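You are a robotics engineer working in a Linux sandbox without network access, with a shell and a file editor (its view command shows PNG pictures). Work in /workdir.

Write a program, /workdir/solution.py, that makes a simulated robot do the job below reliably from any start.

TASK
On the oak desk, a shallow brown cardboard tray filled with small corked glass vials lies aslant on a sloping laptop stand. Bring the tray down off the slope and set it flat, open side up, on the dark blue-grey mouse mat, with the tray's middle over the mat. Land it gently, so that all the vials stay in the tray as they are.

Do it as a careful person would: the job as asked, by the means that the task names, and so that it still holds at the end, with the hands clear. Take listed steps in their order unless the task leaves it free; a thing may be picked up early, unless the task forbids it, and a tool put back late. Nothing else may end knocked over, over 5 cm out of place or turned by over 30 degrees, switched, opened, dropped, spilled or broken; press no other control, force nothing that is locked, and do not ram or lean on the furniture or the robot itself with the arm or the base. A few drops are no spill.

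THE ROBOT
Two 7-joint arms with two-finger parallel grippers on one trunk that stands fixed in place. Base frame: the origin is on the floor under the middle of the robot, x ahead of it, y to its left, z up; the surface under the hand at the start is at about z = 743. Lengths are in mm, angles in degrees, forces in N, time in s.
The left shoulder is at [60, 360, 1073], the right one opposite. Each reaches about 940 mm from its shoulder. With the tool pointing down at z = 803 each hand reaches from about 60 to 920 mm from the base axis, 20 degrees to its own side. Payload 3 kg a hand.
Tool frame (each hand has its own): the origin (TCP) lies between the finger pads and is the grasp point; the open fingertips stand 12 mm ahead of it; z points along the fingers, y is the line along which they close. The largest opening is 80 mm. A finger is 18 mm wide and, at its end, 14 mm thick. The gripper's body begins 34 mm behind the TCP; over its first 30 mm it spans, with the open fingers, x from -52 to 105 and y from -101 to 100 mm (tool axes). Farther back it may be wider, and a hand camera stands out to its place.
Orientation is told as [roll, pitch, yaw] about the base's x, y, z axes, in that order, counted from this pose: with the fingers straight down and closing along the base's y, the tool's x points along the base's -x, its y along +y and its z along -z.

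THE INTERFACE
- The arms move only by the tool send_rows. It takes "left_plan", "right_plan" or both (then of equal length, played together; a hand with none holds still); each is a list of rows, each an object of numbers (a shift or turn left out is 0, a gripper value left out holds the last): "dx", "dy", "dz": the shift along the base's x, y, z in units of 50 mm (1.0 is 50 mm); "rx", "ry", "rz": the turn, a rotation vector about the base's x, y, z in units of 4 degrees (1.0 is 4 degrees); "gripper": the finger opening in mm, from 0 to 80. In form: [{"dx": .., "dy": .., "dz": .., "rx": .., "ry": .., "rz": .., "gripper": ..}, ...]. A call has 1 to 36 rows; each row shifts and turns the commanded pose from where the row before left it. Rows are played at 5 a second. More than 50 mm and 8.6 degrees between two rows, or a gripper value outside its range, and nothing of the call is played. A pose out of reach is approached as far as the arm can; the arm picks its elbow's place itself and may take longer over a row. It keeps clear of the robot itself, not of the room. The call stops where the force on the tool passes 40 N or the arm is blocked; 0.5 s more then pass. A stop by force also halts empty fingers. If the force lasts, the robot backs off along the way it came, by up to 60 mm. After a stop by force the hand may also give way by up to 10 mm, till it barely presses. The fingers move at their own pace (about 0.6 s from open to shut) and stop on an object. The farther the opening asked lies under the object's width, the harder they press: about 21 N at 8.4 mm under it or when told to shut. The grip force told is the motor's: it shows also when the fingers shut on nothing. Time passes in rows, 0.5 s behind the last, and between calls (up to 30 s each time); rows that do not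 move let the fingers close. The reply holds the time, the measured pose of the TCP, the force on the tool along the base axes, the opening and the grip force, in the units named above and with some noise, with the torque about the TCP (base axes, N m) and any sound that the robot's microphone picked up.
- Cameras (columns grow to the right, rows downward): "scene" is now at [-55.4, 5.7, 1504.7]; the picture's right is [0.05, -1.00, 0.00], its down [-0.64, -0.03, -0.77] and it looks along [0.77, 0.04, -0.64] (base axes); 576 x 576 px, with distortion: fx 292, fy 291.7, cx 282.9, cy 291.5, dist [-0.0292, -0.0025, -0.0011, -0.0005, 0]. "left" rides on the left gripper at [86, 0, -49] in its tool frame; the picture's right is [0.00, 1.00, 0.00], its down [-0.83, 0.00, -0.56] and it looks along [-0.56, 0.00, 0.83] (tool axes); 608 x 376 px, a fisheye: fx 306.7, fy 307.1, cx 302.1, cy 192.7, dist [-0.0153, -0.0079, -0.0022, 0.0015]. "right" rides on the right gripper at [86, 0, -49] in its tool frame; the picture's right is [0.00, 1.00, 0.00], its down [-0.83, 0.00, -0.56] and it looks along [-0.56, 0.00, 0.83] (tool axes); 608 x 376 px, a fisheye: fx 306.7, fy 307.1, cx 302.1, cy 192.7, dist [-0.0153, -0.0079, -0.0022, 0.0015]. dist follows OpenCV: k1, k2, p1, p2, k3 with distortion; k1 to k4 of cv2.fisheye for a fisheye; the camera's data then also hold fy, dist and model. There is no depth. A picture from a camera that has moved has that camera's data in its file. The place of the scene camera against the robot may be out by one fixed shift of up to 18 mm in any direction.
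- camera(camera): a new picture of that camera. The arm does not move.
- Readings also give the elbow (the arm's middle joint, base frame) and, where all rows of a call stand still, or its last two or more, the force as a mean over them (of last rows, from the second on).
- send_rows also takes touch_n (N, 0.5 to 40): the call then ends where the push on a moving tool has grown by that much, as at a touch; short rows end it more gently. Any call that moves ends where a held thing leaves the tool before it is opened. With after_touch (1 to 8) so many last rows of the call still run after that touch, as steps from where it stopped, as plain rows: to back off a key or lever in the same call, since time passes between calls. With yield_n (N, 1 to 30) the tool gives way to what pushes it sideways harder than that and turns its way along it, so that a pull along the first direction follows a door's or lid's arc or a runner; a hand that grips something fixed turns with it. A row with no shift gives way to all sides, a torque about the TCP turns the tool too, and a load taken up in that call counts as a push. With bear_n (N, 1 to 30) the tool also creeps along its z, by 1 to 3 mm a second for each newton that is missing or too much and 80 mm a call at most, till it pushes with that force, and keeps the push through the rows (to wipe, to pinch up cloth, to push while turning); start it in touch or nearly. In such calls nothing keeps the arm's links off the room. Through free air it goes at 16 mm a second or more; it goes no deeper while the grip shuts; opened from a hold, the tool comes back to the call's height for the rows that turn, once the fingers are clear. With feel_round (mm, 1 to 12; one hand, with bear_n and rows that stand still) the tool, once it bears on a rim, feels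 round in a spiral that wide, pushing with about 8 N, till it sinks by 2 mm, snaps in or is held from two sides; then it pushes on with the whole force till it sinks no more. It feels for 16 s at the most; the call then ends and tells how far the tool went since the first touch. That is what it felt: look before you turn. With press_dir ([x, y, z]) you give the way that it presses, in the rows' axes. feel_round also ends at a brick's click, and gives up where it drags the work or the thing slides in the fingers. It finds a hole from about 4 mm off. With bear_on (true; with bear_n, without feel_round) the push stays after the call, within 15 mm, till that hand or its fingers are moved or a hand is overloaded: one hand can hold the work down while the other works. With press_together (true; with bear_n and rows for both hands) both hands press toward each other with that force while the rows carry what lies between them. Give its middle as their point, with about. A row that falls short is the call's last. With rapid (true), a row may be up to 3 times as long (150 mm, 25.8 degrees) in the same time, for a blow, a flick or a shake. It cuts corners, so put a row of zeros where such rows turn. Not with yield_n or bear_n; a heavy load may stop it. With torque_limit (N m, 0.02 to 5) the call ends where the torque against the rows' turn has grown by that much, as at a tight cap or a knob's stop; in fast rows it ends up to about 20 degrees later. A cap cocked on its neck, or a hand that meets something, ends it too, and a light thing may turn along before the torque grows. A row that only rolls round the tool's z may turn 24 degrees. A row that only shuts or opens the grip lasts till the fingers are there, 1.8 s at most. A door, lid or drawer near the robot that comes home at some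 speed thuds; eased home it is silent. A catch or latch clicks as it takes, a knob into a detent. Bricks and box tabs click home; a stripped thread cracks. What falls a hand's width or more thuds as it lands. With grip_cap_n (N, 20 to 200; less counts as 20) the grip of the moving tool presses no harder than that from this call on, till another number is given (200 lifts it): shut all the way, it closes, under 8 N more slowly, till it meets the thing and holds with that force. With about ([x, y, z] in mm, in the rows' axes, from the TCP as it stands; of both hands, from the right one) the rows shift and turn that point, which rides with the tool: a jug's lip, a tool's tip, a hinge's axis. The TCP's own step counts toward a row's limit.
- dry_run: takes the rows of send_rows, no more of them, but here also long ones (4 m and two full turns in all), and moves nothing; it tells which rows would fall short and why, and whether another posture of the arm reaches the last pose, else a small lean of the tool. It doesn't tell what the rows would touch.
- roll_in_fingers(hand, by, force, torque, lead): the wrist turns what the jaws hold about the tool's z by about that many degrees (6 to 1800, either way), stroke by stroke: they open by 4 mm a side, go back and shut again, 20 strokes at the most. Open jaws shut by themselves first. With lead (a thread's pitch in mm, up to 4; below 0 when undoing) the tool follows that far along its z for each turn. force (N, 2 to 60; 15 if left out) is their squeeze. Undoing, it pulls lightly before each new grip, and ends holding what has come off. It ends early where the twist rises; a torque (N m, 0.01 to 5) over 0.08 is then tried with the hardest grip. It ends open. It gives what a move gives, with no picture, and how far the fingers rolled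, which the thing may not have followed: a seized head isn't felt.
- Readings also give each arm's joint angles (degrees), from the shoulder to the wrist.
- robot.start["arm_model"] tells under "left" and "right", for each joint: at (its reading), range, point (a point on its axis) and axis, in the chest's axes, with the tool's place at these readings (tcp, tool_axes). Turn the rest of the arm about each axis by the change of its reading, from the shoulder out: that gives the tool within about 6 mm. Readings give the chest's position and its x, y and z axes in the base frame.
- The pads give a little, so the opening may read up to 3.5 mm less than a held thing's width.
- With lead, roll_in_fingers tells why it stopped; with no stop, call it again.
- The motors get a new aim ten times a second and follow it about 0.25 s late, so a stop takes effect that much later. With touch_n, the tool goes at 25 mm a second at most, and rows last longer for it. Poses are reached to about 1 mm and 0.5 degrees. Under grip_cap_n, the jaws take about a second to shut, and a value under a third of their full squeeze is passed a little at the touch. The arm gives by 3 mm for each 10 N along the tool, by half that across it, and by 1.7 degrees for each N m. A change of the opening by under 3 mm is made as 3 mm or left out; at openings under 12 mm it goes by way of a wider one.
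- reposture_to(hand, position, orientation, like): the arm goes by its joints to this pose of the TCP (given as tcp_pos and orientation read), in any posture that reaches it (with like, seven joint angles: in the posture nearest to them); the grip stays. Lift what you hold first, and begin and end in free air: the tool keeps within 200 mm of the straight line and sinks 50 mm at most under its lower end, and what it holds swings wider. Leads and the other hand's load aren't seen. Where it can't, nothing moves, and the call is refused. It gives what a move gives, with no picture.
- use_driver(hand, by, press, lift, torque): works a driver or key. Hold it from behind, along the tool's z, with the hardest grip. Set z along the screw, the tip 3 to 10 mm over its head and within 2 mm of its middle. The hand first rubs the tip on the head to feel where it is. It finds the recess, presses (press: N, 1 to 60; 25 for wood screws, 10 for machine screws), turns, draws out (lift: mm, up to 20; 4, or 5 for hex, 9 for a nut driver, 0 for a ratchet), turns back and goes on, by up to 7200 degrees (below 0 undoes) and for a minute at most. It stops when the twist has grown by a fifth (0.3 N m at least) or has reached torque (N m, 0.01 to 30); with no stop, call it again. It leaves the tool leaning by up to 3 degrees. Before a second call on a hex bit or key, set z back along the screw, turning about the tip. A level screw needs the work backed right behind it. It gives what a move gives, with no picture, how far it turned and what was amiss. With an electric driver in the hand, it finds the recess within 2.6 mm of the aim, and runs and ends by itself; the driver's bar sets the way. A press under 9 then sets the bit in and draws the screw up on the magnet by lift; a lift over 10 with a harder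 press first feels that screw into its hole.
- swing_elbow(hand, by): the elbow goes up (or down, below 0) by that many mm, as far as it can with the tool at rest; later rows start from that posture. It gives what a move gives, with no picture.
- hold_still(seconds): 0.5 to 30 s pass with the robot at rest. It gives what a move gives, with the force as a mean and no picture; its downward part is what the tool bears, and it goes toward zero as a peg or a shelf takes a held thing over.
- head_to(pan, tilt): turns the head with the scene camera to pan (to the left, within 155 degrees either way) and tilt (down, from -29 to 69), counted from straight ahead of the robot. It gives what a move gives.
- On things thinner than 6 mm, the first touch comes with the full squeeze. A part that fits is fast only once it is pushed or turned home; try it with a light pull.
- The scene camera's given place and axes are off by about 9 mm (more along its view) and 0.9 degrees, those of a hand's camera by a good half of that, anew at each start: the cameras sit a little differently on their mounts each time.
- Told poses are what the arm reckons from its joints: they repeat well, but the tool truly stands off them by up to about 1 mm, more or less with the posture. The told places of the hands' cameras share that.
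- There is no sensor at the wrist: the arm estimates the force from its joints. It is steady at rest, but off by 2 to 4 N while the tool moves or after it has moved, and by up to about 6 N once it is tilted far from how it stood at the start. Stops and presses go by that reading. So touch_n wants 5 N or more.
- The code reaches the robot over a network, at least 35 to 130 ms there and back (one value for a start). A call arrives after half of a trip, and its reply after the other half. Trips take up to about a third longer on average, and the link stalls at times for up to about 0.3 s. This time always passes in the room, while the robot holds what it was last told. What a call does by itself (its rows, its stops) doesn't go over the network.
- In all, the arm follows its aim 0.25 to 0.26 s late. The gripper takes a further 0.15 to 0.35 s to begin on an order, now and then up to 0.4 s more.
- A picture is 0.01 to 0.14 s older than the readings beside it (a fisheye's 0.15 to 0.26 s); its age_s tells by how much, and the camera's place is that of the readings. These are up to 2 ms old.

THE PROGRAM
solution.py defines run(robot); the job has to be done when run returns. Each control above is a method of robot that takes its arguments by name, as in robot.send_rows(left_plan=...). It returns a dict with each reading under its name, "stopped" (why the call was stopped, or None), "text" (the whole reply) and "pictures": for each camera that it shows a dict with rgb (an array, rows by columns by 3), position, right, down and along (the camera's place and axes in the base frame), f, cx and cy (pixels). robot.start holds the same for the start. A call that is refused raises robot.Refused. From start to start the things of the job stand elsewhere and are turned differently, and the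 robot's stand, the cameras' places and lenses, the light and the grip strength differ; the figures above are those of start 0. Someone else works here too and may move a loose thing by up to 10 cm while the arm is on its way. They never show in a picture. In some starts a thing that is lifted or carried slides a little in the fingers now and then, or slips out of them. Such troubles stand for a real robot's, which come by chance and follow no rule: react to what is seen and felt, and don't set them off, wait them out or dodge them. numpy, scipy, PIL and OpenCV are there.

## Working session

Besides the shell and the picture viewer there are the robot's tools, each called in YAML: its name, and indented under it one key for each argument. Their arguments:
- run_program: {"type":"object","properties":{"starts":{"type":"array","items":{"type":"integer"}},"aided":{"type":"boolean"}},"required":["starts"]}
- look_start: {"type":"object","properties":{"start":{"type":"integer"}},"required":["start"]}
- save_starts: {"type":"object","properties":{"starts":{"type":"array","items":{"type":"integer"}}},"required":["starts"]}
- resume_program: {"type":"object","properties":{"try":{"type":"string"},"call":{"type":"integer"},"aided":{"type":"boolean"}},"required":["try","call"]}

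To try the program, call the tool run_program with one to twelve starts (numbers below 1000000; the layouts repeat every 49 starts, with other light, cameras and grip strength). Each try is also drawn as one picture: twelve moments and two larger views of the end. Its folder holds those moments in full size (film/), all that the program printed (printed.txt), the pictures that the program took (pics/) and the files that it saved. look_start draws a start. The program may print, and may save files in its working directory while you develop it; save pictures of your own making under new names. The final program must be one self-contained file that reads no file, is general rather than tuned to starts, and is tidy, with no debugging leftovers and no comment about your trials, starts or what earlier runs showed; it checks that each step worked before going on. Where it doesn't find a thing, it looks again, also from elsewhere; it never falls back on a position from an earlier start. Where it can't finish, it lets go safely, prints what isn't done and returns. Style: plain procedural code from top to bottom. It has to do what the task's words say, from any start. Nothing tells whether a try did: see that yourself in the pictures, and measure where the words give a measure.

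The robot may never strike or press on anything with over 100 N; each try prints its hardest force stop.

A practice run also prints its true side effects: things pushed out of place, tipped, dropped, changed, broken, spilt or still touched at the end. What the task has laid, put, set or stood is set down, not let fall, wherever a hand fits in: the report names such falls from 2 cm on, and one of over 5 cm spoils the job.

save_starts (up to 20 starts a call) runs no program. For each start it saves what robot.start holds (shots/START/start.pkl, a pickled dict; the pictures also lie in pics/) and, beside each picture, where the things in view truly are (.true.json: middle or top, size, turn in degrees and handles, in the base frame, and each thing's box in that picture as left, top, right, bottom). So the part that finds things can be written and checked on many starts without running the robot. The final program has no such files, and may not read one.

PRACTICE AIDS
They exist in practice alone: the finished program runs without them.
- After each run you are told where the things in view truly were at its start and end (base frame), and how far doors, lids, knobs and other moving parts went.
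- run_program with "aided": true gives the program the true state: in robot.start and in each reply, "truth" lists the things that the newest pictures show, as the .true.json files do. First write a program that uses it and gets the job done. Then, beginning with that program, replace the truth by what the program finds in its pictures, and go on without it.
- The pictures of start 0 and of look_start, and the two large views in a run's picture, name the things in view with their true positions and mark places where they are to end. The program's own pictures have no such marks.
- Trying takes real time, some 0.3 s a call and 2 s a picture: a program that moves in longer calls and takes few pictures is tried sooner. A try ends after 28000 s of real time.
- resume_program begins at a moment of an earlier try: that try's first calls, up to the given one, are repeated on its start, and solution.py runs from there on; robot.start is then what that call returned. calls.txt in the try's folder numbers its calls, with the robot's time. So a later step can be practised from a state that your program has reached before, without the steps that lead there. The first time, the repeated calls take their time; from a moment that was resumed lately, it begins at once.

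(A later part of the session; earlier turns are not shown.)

run_program:
  starts: [33,10,19,11,23,9]
  aided: true

```text
start 33: the program ran to its end; ended at 80 s after 54 calls; force stops 0; side effects: vial tipped; vial tipped; vial tipped; vial tipped; vial tipped; vial tipped; picture: runs/010_start33/film.png
truly, at the start (base frame, mm): cardboard tray middle [842.0, -357.0, 865.0], turned -180.0 degrees; mouse mat middle [434.0, -325.0, 756.0], turned 79.0 degrees; desk lamp shade middle [425.0, -771.0, 1069.0], turned to -0.0 degrees (shut -10.0, open 45.0); desk lamp lower arm middle [329.0, -792.0, 940.0], turned to -0.0 degrees (shut -30.0, open 20.0); desk lamp switch middle [359.0, -735.0, 792.0], turned to -0.0 degrees (shut 0.0, open 50.0); corked vial middle [752.0, -271.0, 856.0], turned -179.0 degrees; wide monitor power button middle [544.0, -750.0, 871.0], slid to -0.0 (shut 0.0, open 3.0); corked vial middle [737.0, -335.0, 868.0], turned -180.0 degrees; corked vial middle [795.0, -276.0, 857.0], turned -178.0 degrees; corked vial middle [768.0, -306.0, 851.0], turned -158.0 degrees; corked vial middle [736.0, -431.0, 885.0], turned -178.0 degrees; desk lamp middle [359.0, -792.0, 780.0], turned -180.0 degrees; corked vial middle [754.0, -459.0, 878.0], turned 173.0 degrees; corked vial middle [754.0, -387.0, 877.0], turned -180.0 degrees; corked vial middle [837.0, -275.0, 857.0], turned 179.0 degrees
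truly, at the end (base frame, mm): cardboard tray middle [456.0, -348.0, 778.0], turned 179.0 degrees; mouse mat middle [434.0, -325.0, 756.0], turned 79.0 degrees; corked vial middle [373.0, -375.0, 784.0], turned -171.0 degrees; corked vial middle [409.0, -374.0, 784.0], turned -160.0 degrees; corked vial middle [366.0, -410.0, 773.0], turned 85.0 degrees; corked vial middle [339.0, -355.0, 773.0], turned 122.0 degrees; corked vial middle [341.0, -454.0, 773.0], turned 148.0 degrees; corked vial middle [376.0, -448.0, 773.0], turned 166.0 degrees; corked vial middle [426.0, -393.0, 773.0], turned -46.0 degrees; corked vial middle [413.0, -451.0, 773.0], turned 175.0 degrees; corked vial middle [408.0, -338.0, 773.0], turned 90.0 degrees; corked vial middle [438.0, -435.0, 773.0], turned 173.0 degrees; corked vial middle [384.0, -301.0, 773.0], turned -164.0 degrees; corked vial middle [351.0, -289.0, 773.0], turned 151.0 degrees; corked vial middle [451.0, -351.0, 773.0], turned 139.0 degrees; corked vial middle [415.0, -300.0, 773.0], turned 168.0 degrees
truly, parts that move: desk lamp shade turns from -10 (shut) to 45 (open) degrees: -0 at the start, -0 to -0 on the way, -0 at the end; desk lamp lower arm turns from -30 (shut) to 20 (open) degrees: -0 at the start, -0 to -0 on the way, -0 at the end; desk lamp switch turns from 0 (shut) to 50 (open) degrees: -0 at the start, -0 to -0 on the way, -0 at the end; wide monitor power button slides from 0 (shut) to 3 (open) mm: -0 at the start, -0 to -0 on the way, -0 at the end; desk lamp upper arm turns from -30 (shut) to 40 (open) degrees: -0 at the start, -0 to -0 on the way, -0 at the end
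park cardbo [ 842 -357  865] y-180 t10 [806 925]
yr [np.float64(133.0)]
right pulls
shut 34.2 r F[1 0 0] o3.5/40
pull 39.9 r F[ 2  1 -3] o3.5/40
pulled cardbo [ 608 -318  860] y180 t10 [799 922]
shut 50.7 l F[ 0 -1  0] o4.0/40
lift 52.2 l F[ 0  0 -2] o4.0/40 r F[ 0  0 -3] o3.5/40
lift cardbo [ 608 -318  874] y180 t10 [812 937]
low 56.7 l F[ 7  9 -2] o4.0/40 r F[-6 -6 -5] o3.5/40
low cardbo [ 465 -342  867] y-179 t10 [804 929]
[array([ 56,  42, -16,  96,  27,  40,  25]), array([ 22, -45, -56, 174, -63,  52, -67])]
0 1|0 1|1 1|1 1|2 1|2 1|3 1|3 0|3 0|4 0|
end cardbo [ 456 -348  778] y179 t0 [758 798]

start 10: the program ran to its end; ended at 80 s after 46 calls; force stops 0; side effects: none; picture: runs/010_start10/film.png
truly, at the start (base frame, mm): cardboard tray middle [728.0, 169.0, 852.0], turned -94.0 degrees; mouse mat middle [753.0, -184.0, 744.0], turned 3.0 degrees; corked vial middle [655.0, 259.0, 844.0], turned -93.0 degrees; corked vial middle [658.0, 303.0, 844.0], turned -93.0 degrees; corked vial middle [651.0, 214.0, 844.0], turned -93.0 degrees; corked vial middle [714.0, 281.0, 854.0], turned -94.0 degrees; corked vial middle [711.0, 237.0, 854.0], turned -94.0 degrees; corked vial middle [648.0, 170.0, 844.0], turned -93.0 degrees; corked vial middle [708.0, 192.0, 854.0], turned -94.0 degrees; corked vial middle [765.0, 251.0, 864.0], turned -94.0 degrees; corked vial middle [768.0, 295.0, 864.0], turned -94.0 degrees; corked vial middle [704.0, 148.0, 854.0], turned -94.0 degrees; corked vial middle [645.0, 126.0, 844.0], turned -93.0 degrees; corked vial middle [761.0, 206.0, 864.0], turned -94.0 degrees; corked vial middle [758.0, 162.0, 864.0], turned -94.0 degrees; corked vial middle [805.0, 276.0, 871.0], turned -76.0 degrees
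truly, at the end (base frame, mm): cardboard tray middle [753.0, -183.0, 764.0], turned -94.0 degrees
truly, parts that move: chair seat turns from 0 (shut) to 360 (open) degrees: -0 at the start, -0 to -0 on the way, -0 at the end
park cardbo [728 169 852] y-94 t10 [794 910]
yr [np.float64(74.5)]
direct
shut 33.4 l F[1 0 2] o4.3/24
shut 47.1 r F[ 0 -2  2] o3.9/24
lift 48.6 l F[-1  2 -3] o4.3/24 r F[ 1 -3 -2] o3.9/24
lift cardbo [728 170 864] y-94 t10 [807 922]
low 58.8 l F[-1  1 -2] o4.3/24 r F[ 1 -1 -2] o3.9/24
low cardbo [ 753 -183  772] y-94 t1 [747 797]
[array([ 54,  40, -14, 107,  16,  34, -64]), array([  -3,   60,    6,   68,   -6,   52, -172])]
2 0|0 1|1 1|2 0|1 3|6 6|
end cardbo [ 753 -183  764] y-94 t0 [746 783]

start 19: the program ran to its end; ended at 75 s after 46 calls; force stops 0; side effects: none; picture: runs/010_start19/film.png
truly, at the start (base frame, mm): cardboard tray middle [756.0, 125.0, 861.0], turned -142.0 degrees; mouse mat middle [412.0, -101.0, 753.0], turned 9.0 degrees; desk lamp shade middle [682.0, -458.0, 1066.0], turned to -0.0 degrees (shut -10.0, open 45.0); corked vial middle [636.0, 123.0, 856.0], turned -142.0 degrees; corked vial middle [654.0, 70.0, 865.0], turned -142.0 degrees; corked vial middle [671.0, 151.0, 856.0], turned -142.0 degrees; corked vial middle [706.0, 1.0, 881.0], turned -135.0 degrees; corked vial middle [690.0, 98.0, 865.0], turned -142.0 degrees; wide monitor power button middle [762.0, -368.0, 868.0], slid to -0.0 (shut 0.0, open 3.0); corked vial middle [707.0, 179.0, 856.0], turned -142.0 degrees; corked vial middle [738.0, 1.0, 873.0], turned -146.0 degrees; desk lamp upper arm middle [617.0, -535.0, 1122.0], turned to -0.0 degrees (shut -30.0, open 40.0); corked vial middle [697.0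, 44.0, 874.0], turned -142.0 degrees; corked vial middle [725.0, 126.0, 865.0], turned -142.0 degrees; corked vial middle [733.0, 73.0, 874.0], turned -142.0 degrees; corked vial middle [740.0, 37.0, 880.0], turned -136.0 degrees
truly, at the end (base frame, mm): cardboard tray middle [435.0, -114.0, 774.0], turned -142.0 degrees; mouse mat middle [412.0, -100.0, 753.0], turned 9.0 degrees; desk lamp upper arm middle [617.0, -535.0, 1122.0], turned to -0.0 degrees (shut -30.0, open 40.0); desk lamp shade middle [682.0, -458.0, 1066.0], turned to -0.0 degrees (shut -10.0, open 45.0); desk lamp lower arm middle [619.0, -533.0, 937.0], turned to -0.0 degrees (shut -30.0, open 20.0); corked vial middle [385.0, -239.0, 781.0], turned -135.0 degrees; corked vial middle [417.0, -238.0, 770.0], turned -142.0 degrees; corked vial middle [377.0, -195.0, 781.0], turned -142.0 degrees; corked vial middle [420.0, -203.0, 781.0], turned -136.0 degrees; corked vial middle [333.0, -169.0, 781.0], turned -142.0 degrees; corked vial middle [453.0, -211.0, 770.0], turned -144.0 degrees; corked vial middle [413.0, -167.0, 781.0], turned -142.0 degrees; corked vial middle [455.0, -174.0, 781.0], turned -139.0 degrees; inkjet printer power button middle [471.0, -669.0, 817.0], slid to -0.0 (shut 0.0, open 3.0); corked vial middle [369.0, -141.0, 781.0], turned -142.0 degrees; desk lamp switch middle [607.0, -470.0, 790.0], turned to -0.0 degrees (shut 0.0, open 50.0)
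truly, parts that move: desk lamp shade turns from -10 (shut) to 45 (open) degrees: -0 at the start, -0 to -0 on the way, -0 at the end; wide monitor power button slides from 0 (shut) to 3 (open) mm: -0 at the start, -0 to -0 on the way, -0 at the end; desk lamp upper arm turns from -30 (shut) to 40 (open) degrees: -0 at the start, -0 to -0 on the way, -0 at the end; desk lamp lower arm turns from -30 (shut) to 20 (open) degrees: -0 at the start, -0 to -0 on the way, -0 at the end; inkjet printer power button slides from 0 (shut) to 3 (open) mm: -0 at the start, -0 to -0 on the way, -0 at the end; desk lamp switch turns from 0 (shut) to 50 (open) degrees: -0 at the start, -0 to -0 on the way, -0 at the end
park cardbo [756 125 861] y-142 t10 [807 915]
yr [np.float64(110.5)]
direct
shut 31.7 l F[ 1 -2  1] o3.6/32
shut 43.5 r F[1 1 1] o3.9/32
lift 45.0 l F[ 1 -3 -2] o3.6/32 r F[ 2  2 -3] o3.8/32
lift cardbo [756 124 875] y-142 t10 [821 929]
low 56.0 l F[ 1  0 -4] o3.6/32 r F[ 0 -1  0] o3.8/32
low cardbo [ 435 -114  783] y-142 t1 [761 804]
[array([ 45,  16,  -8, 151,  10,  13,  66]), array([  18,    7,   -6,  169,    5,    4, -120])]
3 -2|0 -1|1 -1|3 -3|5 -1|9 8|
end cardbo [ 435 -114  774] y-142 t0 [755 793]

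start 11: the program ran to its end; ended at 98 s after 62 calls; force stops 0; side effects: none; picture: runs/010_start11/film.png
truly, at the start (base frame, mm): cardboard tray middle [905.0, 390.0, 857.0], turned -136.0 degrees; mouse mat middle [753.0, 55.0, 747.0], turned -46.0 degrees; desk lamp shade middle [892.0, -198.0, 1060.0], turned to -0.0 degrees (shut -10.0, open 45.0); desk lamp upper arm middle [836.0, -280.0, 1116.0], turned to -0.0 degrees (shut -30.0, open 40.0); corked vial middle [767.0, 412.0, 832.0], turned -163.0 degrees; corked vial middle [793.0, 355.0, 842.0], turned -161.0 degrees; desk lamp lower arm middle [837.0, -279.0, 931.0], turned to -0.0 degrees (shut -30.0, open 20.0); corked vial middle [788.0, 450.0, 829.0], turned -138.0 degrees; corked vial middle [827.0, 390.0, 842.0], turned -162.0 degrees; corked vial middle [853.0, 302.0, 870.0], turned -136.0 degrees; corked vial middle [864.0, 260.0, 877.0], turned -128.0 degrees; desk lamp switch middle [820.0, -217.0, 783.0], turned to -0.0 degrees (shut 0.0, open 50.0); corked vial middle [873.0, 389.0, 861.0], turned -136.0 degrees; corked vial middle [887.0, 335.0, 870.0], turned -136.0 degrees; corked vial middle [836.0, 472.0, 832.0], turned -156.0 degrees; corked vial middle [894.0, 302.0, 875.0], turned -135.0 degrees
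truly, at the end (base frame, mm): cardboard tray middle [711.0, 97.0, 769.0], turned -135.0 degrees; loupe case lid middle [659.0, -584.0, 900.0], turned to 12.7 degrees (shut 0.0, open 105.0); inkjet printer ink door middle [531.0, -523.0, 753.0], turned to 0.0 degrees (shut 0.0, open 85.0)
truly, parts that move: desk lamp shade turns from -10 (shut) to 45 (open) degrees: -0 at the start, -0 to -0 on the way, -0 at the end; desk lamp upper arm turns from -30 (shut) to 40 (open) degrees: -0 at the start, -0 to -0 on the way, -0 at the end; desk lamp lower arm turns from -30 (shut) to 20 (open) degrees: -0 at the start, -0 to -0 on the way, -0 at the end; desk lamp switch turns from 0 (shut) to 50 (open) degrees: -0 at the start, -0 to -0 on the way, -0 at the end; loupe case lid turns from 0 (shut) to 105 (open) degrees: 12.7 at the start, 12.7 to 12.7 on the way, 12.7 at the end; inkjet printer ink door turns from 0 (shut) to 85 (open) degrees: 0 at the start, 0 to 0 on the way, 0 at the end
park cardbo [905 390 857] y-136 t10 [800 913]
yr []
hand over
shut 34.8 l F[2 1 2] o4.0/37
pull 41.0 l F[ 0  2 -4] o4.0/37
pulled cardbo [722 216 859] y-135 t10 [800 917]
shut 53.5 r F[2 0 0] o4.0/37
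pulled cardbo [722 216 858] y-135 t10 [799 916]
shut 69.2 l F[ 1  3 -2] o3.6/37
lift 70.8 l F[-1  1 -4] o3.6/37 r F[ 0  0 -5] o4.0/37
lift cardbo [721 216 871] y-135 t10 [812 930]
low 77.1 l F[ 0  3 -1] o3.6/37 r F[ 2  1 -4] o4.0/37
low cardbo [711  97 780] y-135 t1 [756 804]
[array([ 23,  36, -19, 115,  22,  32,  34]), array([  24,   42,   -2,  100,    1,   38, -113])]
-1 0|-1 0|-1 0|0 1|1 1|5 3|10 6|
end cardbo [711  97 769] y-135 t0 [749 790]

start 23: the program ran to its end; ended at 77 s after 52 calls; force stops 0; side effects: none; picture: runs/010_start23/film.png
truly, at the start (base frame, mm): cardboard tray middle [877.0, -172.0, 864.0], turned -174.0 degrees; mouse mat middle [572.0, -145.0, 755.0], turned -90.0 degrees; desk lamp shade middle [503.0, -626.0, 1068.0], turned to -0.0 degrees (shut -10.0, open 45.0); corked vial middle [762.0, -255.0, 885.0], turned -168.0 degrees; desk lamp upper arm middle [407.0, -656.0, 1124.0], turned to -0.0 degrees (shut -30.0, open 40.0); desk lamp lower arm middle [410.0, -655.0, 939.0], turned to -0.0 degrees (shut -30.0, open 20.0); wide monitor power button middle [619.0, -592.0, 870.0], slid to -0.0 (shut 0.0, open 3.0); desk lamp switch middle [434.0, -596.0, 792.0], turned to -0.0 degrees (shut 0.0, open 50.0); corked vial middle [767.0, -110.0, 859.0], turned -174.0 degrees; corked vial middle [753.0, -163.0, 868.0], turned -174.0 degrees; corked vial middle [778.0, -211.0, 877.0], turned -174.0 degrees; corked vial middle [789.0, -276.0, 877.0], turned -180.0 degrees; corked vial middle [812.0, -242.0, 883.0], turned -173.0 degrees; corked vial middle [816.0, -105.0, 859.0], turned -174.0 degrees; corked vial middle [802.0, -158.0, 868.0], turned -174.0 degrees; corked vial middle [826.0, -206.0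, 877.0], turned -174.0 degrees
truly, at the end (base frame, mm): cardboard tray middle [534.0, -197.0, 777.0], turned -174.0 degrees; desk lamp upper arm middle [407.0, -656.0, 1124.0], turned to -0.0 degrees (shut -30.0, open 40.0); desk lamp shade middle [503.0, -626.0, 1068.0], turned to -0.0 degrees (shut -10.0, open 45.0); desk lamp lower arm middle [410.0, -655.0, 939.0], turned to -0.0 degrees (shut -30.0, open 20.0); corked vial middle [419.0, -283.0, 785.0], turned -167.0 degrees; corked vial middle [446.0, -302.0, 773.0], turned -175.0 degrees; corked vial middle [470.0, -270.0, 785.0], turned -173.0 degrees; corked vial middle [435.0, -238.0, 785.0], turned -174.0 degrees; desk lamp switch middle [434.0, -596.0, 792.0], turned to -0.0 degrees (shut 0.0, open 50.0); corked vial middle [495.0, -297.0, 773.0], turned -176.0 degrees; corked vial middle [484.0, -233.0, 785.0], turned -174.0 degrees; corked vial middle [518.0, -270.0, 785.0], turned -172.0 degrees; corked vial middle [411.0, -189.0, 785.0], turned -174.0 degrees; corked vial middle [459.0, -184.0, 785.0], turned -174.0 degrees; corked vial middle [544.0, -292.0, 773.0], turned -177.0 degrees; corked vial middle [532.0, -228.0, 785.0], turned -174.0 degrees
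truly, parts that move: desk lamp shade turns from -10 (shut) to 45 (open) degrees: -0 at the start, -0 to -0 on the way, -0 at the end; desk lamp upper arm turns from -30 (shut) to 40 (open) degrees: -0 at the start, -0 to -0 on the way, -0 at the end; desk lamp lower arm turns from -30 (shut) to 20 (open) degrees: -0 at the start, -0 to -0 on the way, -0 at the end; wide monitor power button slides from 0 (shut) to 3 (open) mm: -0 at the start, -0 to -0 on the way, -0 at the end; desk lamp switch turns from 0 (shut) to 50 (open) degrees: -0 at the start, -0 to -0 on the way, -0 at the end; inkjet printer power button slides from 0 (shut) to 3 (open) mm: -0 at the start, -0 to -0 on the way, -0 at the end
park cardbo [ 877 -172  864] y-174 t10 [807 922]
yr [np.float64(125.0)]
right pulls
shut 33.9 r F[1 1 1] o4.2/38
pull 39.9 r F[ 3  0 -4] o4.2/38
pulled cardbo [ 616 -159  859] y-174 t10 [799 919]
shut 49.8 l F[1 1 0] o4.0/38
lift 51.2 l F[ 2  1 -4] o4.0/38 r F[ 0  0 -5] o4.2/38
lift cardbo [ 615 -159  873] y-174 t10 [813 933]
low 56.7 l F[ 2  1 -3] o4.0/38 r F[ 0 -2 -1] o4.2/38
low cardbo [ 534 -197  787] y-174 t1 [763 810]
[array([ 39,  43, -10,  99,  10,  39,  30]), array([ 14,   4,  -8, 170,   9,   6, -99])]
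1 -1|2 -3|1 0|2 0|6 1|8 0|6 4|6 10|
end cardbo [ 534 -197  777] y-174 t0 [757 797]

start 9: the program ran to its end; ended at 75 s after 47 calls; force stops 0; side effects: none; picture: runs/010_start9/film.png
truly, at the start (base frame, mm): cardboard tray middle [692.0, 295.0, 851.0], turned -129.0 degrees; mouse mat middle [432.0, 28.0, 741.0], turned 129.0 degrees; corked vial middle [606.0, 363.0, 826.0], turned -133.0 degrees; corked vial middle [635.0, 401.0, 826.0], turned -133.0 degrees; corked vial middle [575.0, 326.0, 826.0], turned -133.0 degrees; corked vial middle [663.0, 440.0, 826.0], turned -133.0 degrees; corked vial middle [684.0, 484.0, 824.0], turned -134.0 degrees; corked vial middle [544.0, 289.0, 826.0], turned -133.0 degrees; corked vial middle [700.0, 387.0, 850.0], turned -141.0 degrees; corked vial middle [690.0, 327.0, 856.0], turned -128.0 degrees; corked vial middle [726.0, 454.0, 833.0], turned 179.0 degrees; corked vial middle [660.0, 290.0, 856.0], turned -128.0 degrees; corked vial middle [630.0, 252.0, 856.0], turned -128.0 degrees; corked vial middle [725.0, 341.0, 845.0], turned -155.0 degrees; corked vial middle [668.0, 158.0, 871.0], turned -120.0 degrees; corked vial middle [600.0, 214.0, 856.0], turned -128.0 degrees
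truly, at the end (base frame, mm): cardboard tray middle [451.0, 12.0, 764.0], turned -129.0 degrees; desk lamp upper arm middle [708.0, -379.0, 1110.0], turned to -0.0 degrees (shut -30.0, open 40.0); desk lamp lower arm middle [709.0, -377.0, 925.0], turned to -0.0 degrees (shut -30.0, open 20.0); corked vial middle [441.0, 203.0, 759.0], turned -130.0 degrees; desk lamp shade middle [753.0, -289.0, 1054.0], turned to -0.0 degrees (shut -10.0, open 45.0); inkjet printer power button middle [596.0, -543.0, 805.0], slid to -0.0 (shut 0.0, open 3.0); corked vial middle [420.0, 160.0, 759.0], turned -129.0 degrees
truly, parts that move: desk lamp lower arm turns from -30 (shut) to 20 (open) degrees: -0 at the start, -0 to -0 on the way, -0 at the end; desk lamp shade turns from -10 (shut) to 45 (open) degrees: -0 at the start, -0 to -0 on the way, -0 at the end; inkjet printer power button slides from 0 (shut) to 3 (open) mm: -0 at the start, -0 to -0 on the way, -0 at the end; desk lamp upper arm turns from -30 (shut) to 40 (open) degrees: -0 at the start, -0 to -0 on the way, -0 at the end
park cardbo [692 295 851] y-129 t10 [793 910]
yr [np.float64(123.5)]
direct
shut 30.9 l F[1 1 2] o3.9/28
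shut 43.1 r F[-1  0  0] o4.0/28
lift 44.6 l F[-1  0 -3] o3.9/27 r F[ 1  0 -4] o4.0/28
lift cardbo [692 294 865] y-129 t10 [807 924]
low 54.9 l F[ 1  0 -2] o3.9/28 r F[ 0  0 -4] o4.2/28
low cardbo [450  12 773] y-129 t1 [747 799]
[array([ 16,  10,   2, 167, -10,   4,  79]), array([  30,   16,   -5,  153,    6,   10, -122])]
-1 1|0 0|0 0|0 2|-1 3|4 9|10 10|
end cardbo [451  12 764] y-129 t0 [743 785]
```

```bash
cd /workdir && ls && cat exp/aided1.py && cat ld.py vis.py mont.py
```

```text
exp
ld.py
mont.py
pics
runs
shots
solution.py
start0
vis.py
import pickle
import numpy as np
from scipy.spatial.transform import Rotation as Rot
HANDS=('left','right'); DOWN=np.diag([-1.,1.,-1.]); UP=np.array([0,0,1.])
now={}; LOG=[]
def turn(v): return Rot.from_rotvec(np.radians(v)).as_matrix()
def pose(h): return np.array(now[h+'_tcp_pos'],float), Rot.from_euler('xyz',now[h+'_orientation'],degrees=True).as_matrix()@DOWN
def shoulder(robot,h): return np.array(robot.start['chest position'])+robot.start['arm_model'][h]['point'][1]
def stretch(robot,h,p,R):
    d=p-207*R[:,2]-shoulder(robot,h); a=d@R[:,2]
    return np.hypot(a,np.linalg.norm(d-a*R[:,2])-88)
def ease(n): u=np.arange(n+1)/n; return (1-np.cos(np.pi*u))/2
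def play(robot,paths,grip=None,rest=0,**kw):
    plans={}
    for h,P in paths.items():
        plans[h+'_plan']=[dict(zip(('dx','dy','dz','rx','ry','rz'),map(float,np.r_[(b[0]-a[0])/50,np.degrees(Rot.from_matrix(b[1]@a[1].T).as_rotvec())/4]))) for a,b in zip(P,P[1:])]+[{'dx':0.} for _ in range(rest)]
        if grip is not None: plans[h+'_plan'][0]['gripper']=grip
    n=len(next(iter(plans.values())))
    for i in range(0,n,36):
        now.update(robot.send_rows(**{k:v[i:i+36] for k,v in plans.items()},**kw))
        if now['stopped']: print('STOP',now['stopped']); return False
    return True
def heading(robot,h,p,R):
    d=p-shoulder(robot,h); mid=np.degrees(np.arctan2(d[1],d[0]))+(-45 if h=='left' else 45)
    return mid+(np.degrees(np.arctan2(-R[0,1],R[1,1]))-mid+180)%360-180
def move(robot,goals,step=30,**kw):
    legs={}; n=1
    for h,(p,R) in goals.items():
        p0,R0=pose(h); spin=heading(robot,h,p,R)-heading(robot,h,p0,R0)
        rest=np.degrees(Rot.from_matrix(R@(turn(UP*spin)@R0).T).as_rotvec())
        legs[h]=p0,R0,p-p0,spin,rest
        n=max(n,int(np.ceil(np.linalg.norm(p-p0)/step)),int(np.ceil((abs(spin)+np.linalg.norm(rest))/5.3)))
    ok=play(robot,{h:[(p0+d*u,turn(rest*u)@turn(UP*spin*u)@R0) for u in ease(n)] for h,(p0,R0,d,spin,rest) in legs.items()},**kw)
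    for h,(p,R) in goals.items():
        e=np.linalg.norm(pose(h)[0]-p); a=np.degrees(Rot.from_matrix(R@pose(h)[1].T).magnitude())
        if e>5 or a>1.5: print('SHORT',h,round(e,1),round(a,1),now[h+'_joint angles'],round(stretch(robot,h,p,R)))
    return ok
def carry(robot,hands,c,d,w=(0,0,0),step=12,**kw):
    w=np.array(w,float); n=int(max(2,np.ceil(np.linalg.norm(d)/step),np.ceil(np.linalg.norm(w)/1.2)))
    return play(robot,{h:[(c+d*u+turn(w*u)@(pose(h)[0]-c),turn(w*u)@pose(h)[1]) for u in ease(n)] for h in hands},**kw)
def sh(tag,*hs):
    print(tag,now['t'],*['%s F%s o%.1f/%.0f'%(h[0],np.round(now[h+'_ft_force']).astype(int),now[h+'_opening'],now[h+'_grasp_force']) for h in hs])
def snap(robot,cam,tag):
    q=robot.camera(camera=cam); pic=dict(q['pictures'][cam]); pic.update(cam=cam,tag=tag,truth=q['truth'],t=now['t'])
    if cam!='scene': pic.update(tool=pose(cam),opening=now[cam+'_opening'])
    LOG.append(pic); pickle.dump(LOG,open('log.pkl','wb'))
    return {t['name']:t for t in q['truth']}
def brief(tag,tr):
    print(tag,*['%s %s y%d t%d %s'%(k[:6],np.array(tr[k]['centre']).astype(int),tr[k]['yaw'],tr[k]['tilt'],np.array(tr[k]['foot_top_z']).astype(int)) for k in('cardboard tray',) if k in tr])
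def view(robot,h,target,back,high):
    s=shoulder(robot,h); d=(target-s)*[1,1,0]; far=np.linalg.norm(d); d/=far
    eye=s*[1,1,0]+d*np.clip(far-back,300,620)+UP*(target[2]+high)
    look=target-eye; tilt=np.degrees(np.arctan2(look@d,-look[2]))-30
    R=turn(np.cross(d,UP)*tilt)@turn(UP*np.degrees(np.arctan2(d[1],d[0])))@DOWN
    return eye-R@[86,0,-49],R
def hold(c,T,S,wall,at,cam=1):
    if wall=='side': p=[S[0]/2-2,at,S[2]/2-10]; x=T[:,1]*cam
    else: p=[at,2-S[1]/2,S[2]/2-10]; x=T[:,0]*cam
    return c+T@p,np.column_stack([x,np.cross(-T[:,2],x),-T[:,2]])
def take(robot,h,g,tag):
    p,R=g
    move(robot,{h:(p-R[:,2]*150,R)},grip=80); snap(robot,h,tag+'_hover')
    move(robot,{h:(p-R[:,2]*45,R)},grip=14,rest=2); snap(robot,h,tag+'_near')
    move(robot,{h:(p,R)},step=6,touch_n=8); now['stopped'] and sh('down',h)
    now.update(robot.send_rows(**{h+'_plan':[{'gripper':0}]},grip_cap_n=CAP)); sh('shut',h); snap(robot,h,tag+'_shut')
def leave(robot,hs,rise=130):
    now.update(robot.send_rows(**{h+'_plan':[{'gripper':14}] for h in hs},grip_cap_n=200))
    move(robot,{h:(pose(h)[0]-pose(h)[1][:,2]*rise,pose(h)[1]) for h in hs},step=15)
PARK={'left':(np.array([340,400,1130.]),DOWN),'right':(np.array([340,-400,1130.]),DOWN)}
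CAP=200
def run(robot):
    now.update(robot.start)
    move(robot,PARK)
    tr=snap(robot,'scene','park')
    t=tr['cardboard tray']; c=np.array(t['centre']); m=np.array(tr['mouse mat']['centre']); S=np.array(t['size'])
    for h in HANDS:
        move(robot,{h:view(robot,h,c,200,330)},rest=1); snap(robot,h,'tray')
        move(robot,{h:view(robot,h,(m+c)/2,100,380)},rest=1); snap(robot,h,'both')
        move(robot,{h:PARK[h]})
    tr=snap(robot,'scene','park2'); brief('park',tr)
    t=tr['cardboard tray']; c=np.array(t['centre']); m=np.array(tr['mouse mat']['centre'])
    T=Rot.from_euler('xyz',[10.2,0,t['yaw']],degrees=True).as_matrix(); c0=c.copy(); E=turn(UP*t['yaw'])
    ok=lambda h,g: stretch(robot,h,*g)<697
    yr=S[1]/2-90
    def low(c,T):
        for x in np.arange(50-S[0]/2,-20,15):
            g=hold(c,T,S,'low',x,-1 if t['yaw']>-110 else 1)
            if ok('left',g): return g
    def again(c,T,h):
        q=snap(robot,h,'pulled'); snap(robot,'scene','pulled'); brief('pulled',q); q=q['cardboard tray']
        return np.array(q['centre']),Rot.from_euler('xyz',[10.2,0,q['yaw']],degrees=True).as_matrix()
    ys=[y for y in np.arange(yr,25,-10) if ok('right',hold(c,T,S,'side',y))]
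    gr=hold(c,T,S,'side',ys[0] if ys else yr); print('yr',ys[:1])
    s=S[0]/2+80
    if ok('right',gr) and low(c,T):
        print('direct'); take(robot,'left',low(c,T),'low'); take(robot,'right',gr,'side')
    elif ok('right',gr):
        print('right pulls'); take(robot,'right',gr,'side')
        carry(robot,['right'],c,T[:,2]*5); carry(robot,['right'],c,T[:,0]*s-T[:,1]*40); sh('pull','right')
        c,T=again(c,T,'right'); take(robot,'left',low(c,T),'low')
    else:
        print('hand over'); take(robot,'left',hold(c,T,S,'side',-50,-1),'side')
        carry(robot,['left'],c,T[:,2]*5); carry(robot,['left'],c,T[:,0]*s); sh('pull','left')
        c,T=again(c,T,'left'); take(robot,'right',hold(c,T,S,'side',yr),'side')
        leave(robot,['left'],150); c,T=again(c,T,'right'); take(robot,'left',low(c,T),'low')
    carry(robot,HANDS,c,UP*14,rest=2); c=c+UP*14; sh('lift',*HANDS); tr=snap(robot,'right','lift'); brief('lift',tr); snap(robot,'left','lift')
    if 'mouse mat' in tr: m=np.array(tr['mouse mat']['centre'])
    rel=E.T@(m-c0); rel[0]=np.clip(rel[0],S[0]/2+165,400); rel[1]=np.clip(rel[1],-10,280-S[1]/2); goal=c0+E@rel+UP*(1.5+S[2]/2)
    d=(goal-c)*[1,1,0]; carry(robot,HANDS,c,d); c=c+d
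    d=goal+UP*10-c; carry(robot,HANDS,c,d,-T[:,0]*10.2,step=8,rest=2); c=c+d; sh('low',*HANDS); brief('low',snap(robot,'right','low')); snap(robot,'left','low')
    print([np.round(now[h+'_joint angles']).astype(int) for h in HANDS])
    base={h:now[h+'_ft_force'][2] for h in HANDS}; going=list(HANDS)
    for i in range(10):
        carry(robot,going,c,-UP*2,rest=2); print(*[round(now[h+'_ft_force'][2]-base[h]) for h in HANDS],end='|')
        going=[h for h in HANDS if now[h+'_ft_force'][2]-base[h]<5]
        if not going: break
    leave(robot,HANDS,150); print()
    for h in HANDS: snap(robot,h,'left_it')
    move(robot,PARK,grip=80); brief('end',snap(robot,'scene','end'))
import pickle, json, numpy as np
def load(s): return pickle.load(open(f'/workdir/shots/{s}/start.pkl','rb'))
def truth(s):
    out=[]
    for c in ['scene','left','right']:
        for t in json.load(open(f'/workdir/shots/{s}/pics/000_{c}.true.json'))['things']:
            if not any(o['name']==t['name'] and o['centre']==t['centre'] for o in out): out.append(t)
    return out
import numpy as np, cv2
def project(pic,P):
    d=np.asarray(P,float)-pic['position']; x,y,z=d@pic['right'],d@pic['down'],d@pic['along']; k=pic['dist']
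    if pic['model']=='fisheye':
        r=np.hypot(x,y)+1e-9; t=np.arctan2(r,z); s=t*(1+k[0]*t**2+k[1]*t**4+k[2]*t**6+k[3]*t**8)/r; a,b=x*s,y*s
    else:
        z=np.maximum(z,1); x=np.clip(x/z,-1.6,1.6);y=np.clip(y/z,-1.6,1.6); r2=x*x+y*y; s=1+k[0]*r2+k[1]*r2**2+k[4]*r2**3
        a=x*s+2*k[2]*x*y+k[3]*(r2+2*x*x); b=y*s+k[2]*(r2+2*y*y)+2*k[3]*x*y
    return np.stack([pic['f']*a+pic['cx'],pic['fy']*b+pic['cy']],-1)
import sys
from PIL import Image
sc=float(sys.argv[1]); nc=int(sys.argv[2]); fs=sys.argv[3:]
ims=[Image.open(f).convert('RGB') for f in fs]; ims=[i.resize((int(i.width*sc),int(i.height*sc)),Image.LANCZOS) for i in ims]
w=max(i.width for i in ims); h=max(i.height for i in ims)
W=Image.new('RGB',(w*nc,h*((len(ims)+nc-1)//nc)))
for k,i in enumerate(ims): W.paste(i,(w*(k%nc),h*(k//nc)))
W.save('/tmp/a.png')
```

```bash
cd /workdir && ls runs runs/010_start33 runs/010_start33/pics | head -80; cat shots/0/pics/000_scene.true.json | head -80; python mont.py 1 3 shots/{0,3,10,20,33,46}/pics/000_scene.png
```

```text
runs:
004_start2
005_start2
006_start0
006_start1
006_start2
006_start3
006_start4
006_start5
007_start0
008_start2
009_start10
009_start20
009_start46
010_start10
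010_start11
010_start19
010_start23
010_start33
010_start9

runs/010_start33:
calls.txt
film
film.png
log.pkl
pics
printed.txt
solution.py

runs/010_start33/pics:
000_left.json
000_left.png
000_right.json
000_right.png
000_scene.json
000_scene.png
002_scene.json
002_scene.png
004_left.json
004_left.png
007_left.json
007_left.png
011_right.json
011_right.png
013_right.json
013_right.png
015_scene.json
015_scene.png
017_right.json
017_right.png
020_right.json
020_right.png
023_right.json
023_right.png
027_right.json
027_right.png
028_scene.json
028_scene.png
030_left.json
030_left.png
033_left.json
033_left.png
036_left.json
036_left.png
039_right.json
039_right.png
040_left.json
040_left.png
043_right.json
043_right.png
044_left.json
044_left.png
061_left.json
061_left.png
062_right.json
062_right.png
064_scene.json
064_scene.png
{"time_s": 0.0, "things": [{"name": "cardboard tray", "centre": [754.0, 335.0, 853.0], "size": [343.0, 401.0, 40.0], "yaw": -129.0, "tilt": 10, "foot_top_z": [798.0, 908.0], "box": [138, 241, 282, 357]}, {"name": "mouse mat", "centre": [628.0, 34.0, 744.0], "size": [270.0, 300.0, 3.0], "yaw": -113.0, "tilt": 0, "foot_top_z": [743.0, 746.0], "box": [235, 302, 343, 389]}, {"name": "desk lamp shade", "centre": [813.0, -250.0, 1057.0], "handles": [[815.0, -247.0, 1063.0]], "moves": "turns", "axis": [0.78, -0.63, 0.0], "pivot": [784.0, -318.0, 1168.0], "now": -0.0, "shut_open": [-10.0, 45.0]}, {"name": "desk lamp lower arm", "centre": [768.0, -337.0, 928.0], "handles": [[765.0, -341.0, 943.0]], "moves": "turns", "axis": [0.78, -0.63, 0.0], "pivot": [787.0, -314.0, 803.0], "now": -0.0, "shut_open": [-30.0, 20.0], "box": [383, 244, 427, 302]}, {"name": "desk lamp switch", "centre": [743.0, -278.0, 780.0], "handles": [[741.0, -277.0, 787.0]], "moves": "turns",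 "axis": [0.63, 0.78, 0.0], "pivot": [748.0, -282.0, 767.0], "now": -0.0, "shut_open": [0.0, 50.0]}, {"name": "wide monitor power button", "centre": [871.0, -144.0, 859.0], "handles": [[869.0, -142.0, 859.0]], "moves": "slides", "axis": [0.78, -0.63, 0.0], "now": -0.0, "shut_open": [0.0, 3.0]}, {"name": "corked vial", "centre": [608.0, 332.0, 828.0], "size": [24.0, 24.0, 50.0], "yaw": -128.0, "tilt": 100, "foot_top_z": [808.0, 847.0], "box": [194, 316, 209, 331]}, {"name": "corked vial", "centre": [637.0, 368.0, 828.0], "size": [24.0, 24.0, 50.0], "yaw": -128.0, "tilt": 100, "foot_top_z": [808.0, 848.0], "box": [185, 312, 200, 324]}, {"name": "corked vial", "centre": [648.0, 289.0, 838.0], "size": [24.0, 24.0, 50.0], "yaw": -154.0, "tilt": 99, "foot_top_z": [819.0, 857.0], "box": [208, 308, 221, 319]}, {"name": "corked vial", "centre": [677.0, 325.0, 838.0], "size": [24.0, 24.0, 50.0], "yaw": -154.0, "tilt": 99, "foot_top_z": [819.0, 857.0], "box": [200, 301, 214, 312]}, {"name": "corked vial", "centre": [667.0, 405.0, 828.0], "size": [24.0, 24.0, 50.0], "yaw": -133.0, "tilt": 100, "foot_top_z": [808.0, 847.0]}, {"name": "desk lamp", "centre": [787.0, -314.0, 768.0], "size": [150.0, 150.0, 50.0], "yaw": -129.0, "tilt": 0, "foot_top_z": [743.0, 793.0], "box": [364, 294, 406, 324]}, {"name": "corked vial", "centre": [713.0, 242.0, 867.0], "size": [24.0, 24.0, 50.0], "yaw": -129.0, "tilt": 10, "foot_top_z": [840.0, 893.0], "box": [228, 288, 237, 301]}, {"name": "corked vial", "centre": [704.0, 364.0, 838.0], "size": [24.0, 24.0, 50.0], "yaw": -155.0, "tilt": 99, "foot_top_z": [819.0, 857.0], "box": [192, 296, 204, 307]}, {"name": "corked vial", "centre": [716.0, 314.0, 845.0], "size": [24.0, 24.0, 50.0], "yaw": -164.0, "tilt": 99, "foot_top_z": [827.0, 863.0], "box": [205,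 293, 220, 303]}, {"name": "corked vial", "centre": [693.0, 447.0, 827.0], "size": [24.0, 24.0, 50.0], "yaw": -131.0, "tilt": 100, "foot_top_z": [807.0, 846.0]}]}
```

View /tmp/a.png

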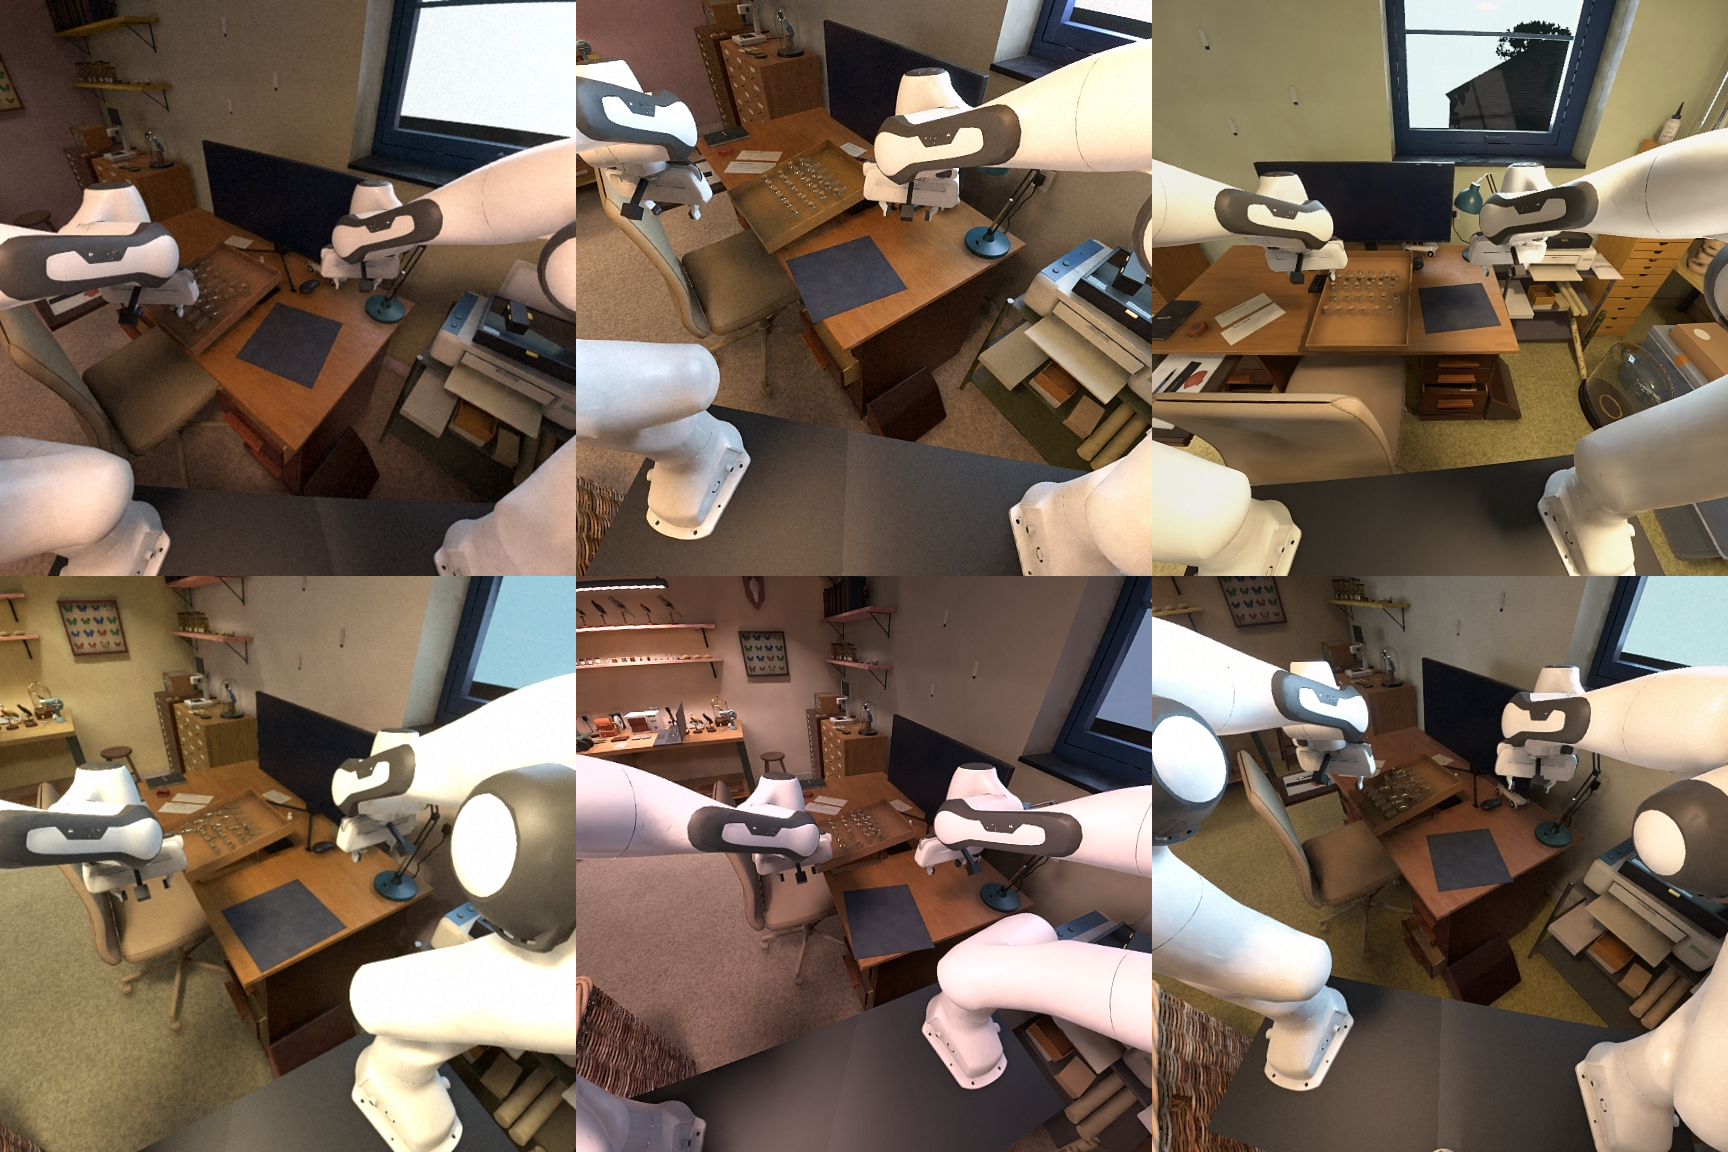

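```bash
cd /workdir
python mont.py 0.9 3 runs/010_start33/pics/{002_scene,004_left,007_left,011_right,013_right,017_right,020_right,023_right,027_right,030_left,033_left,036_left}.png
```

```text
(no output)
```

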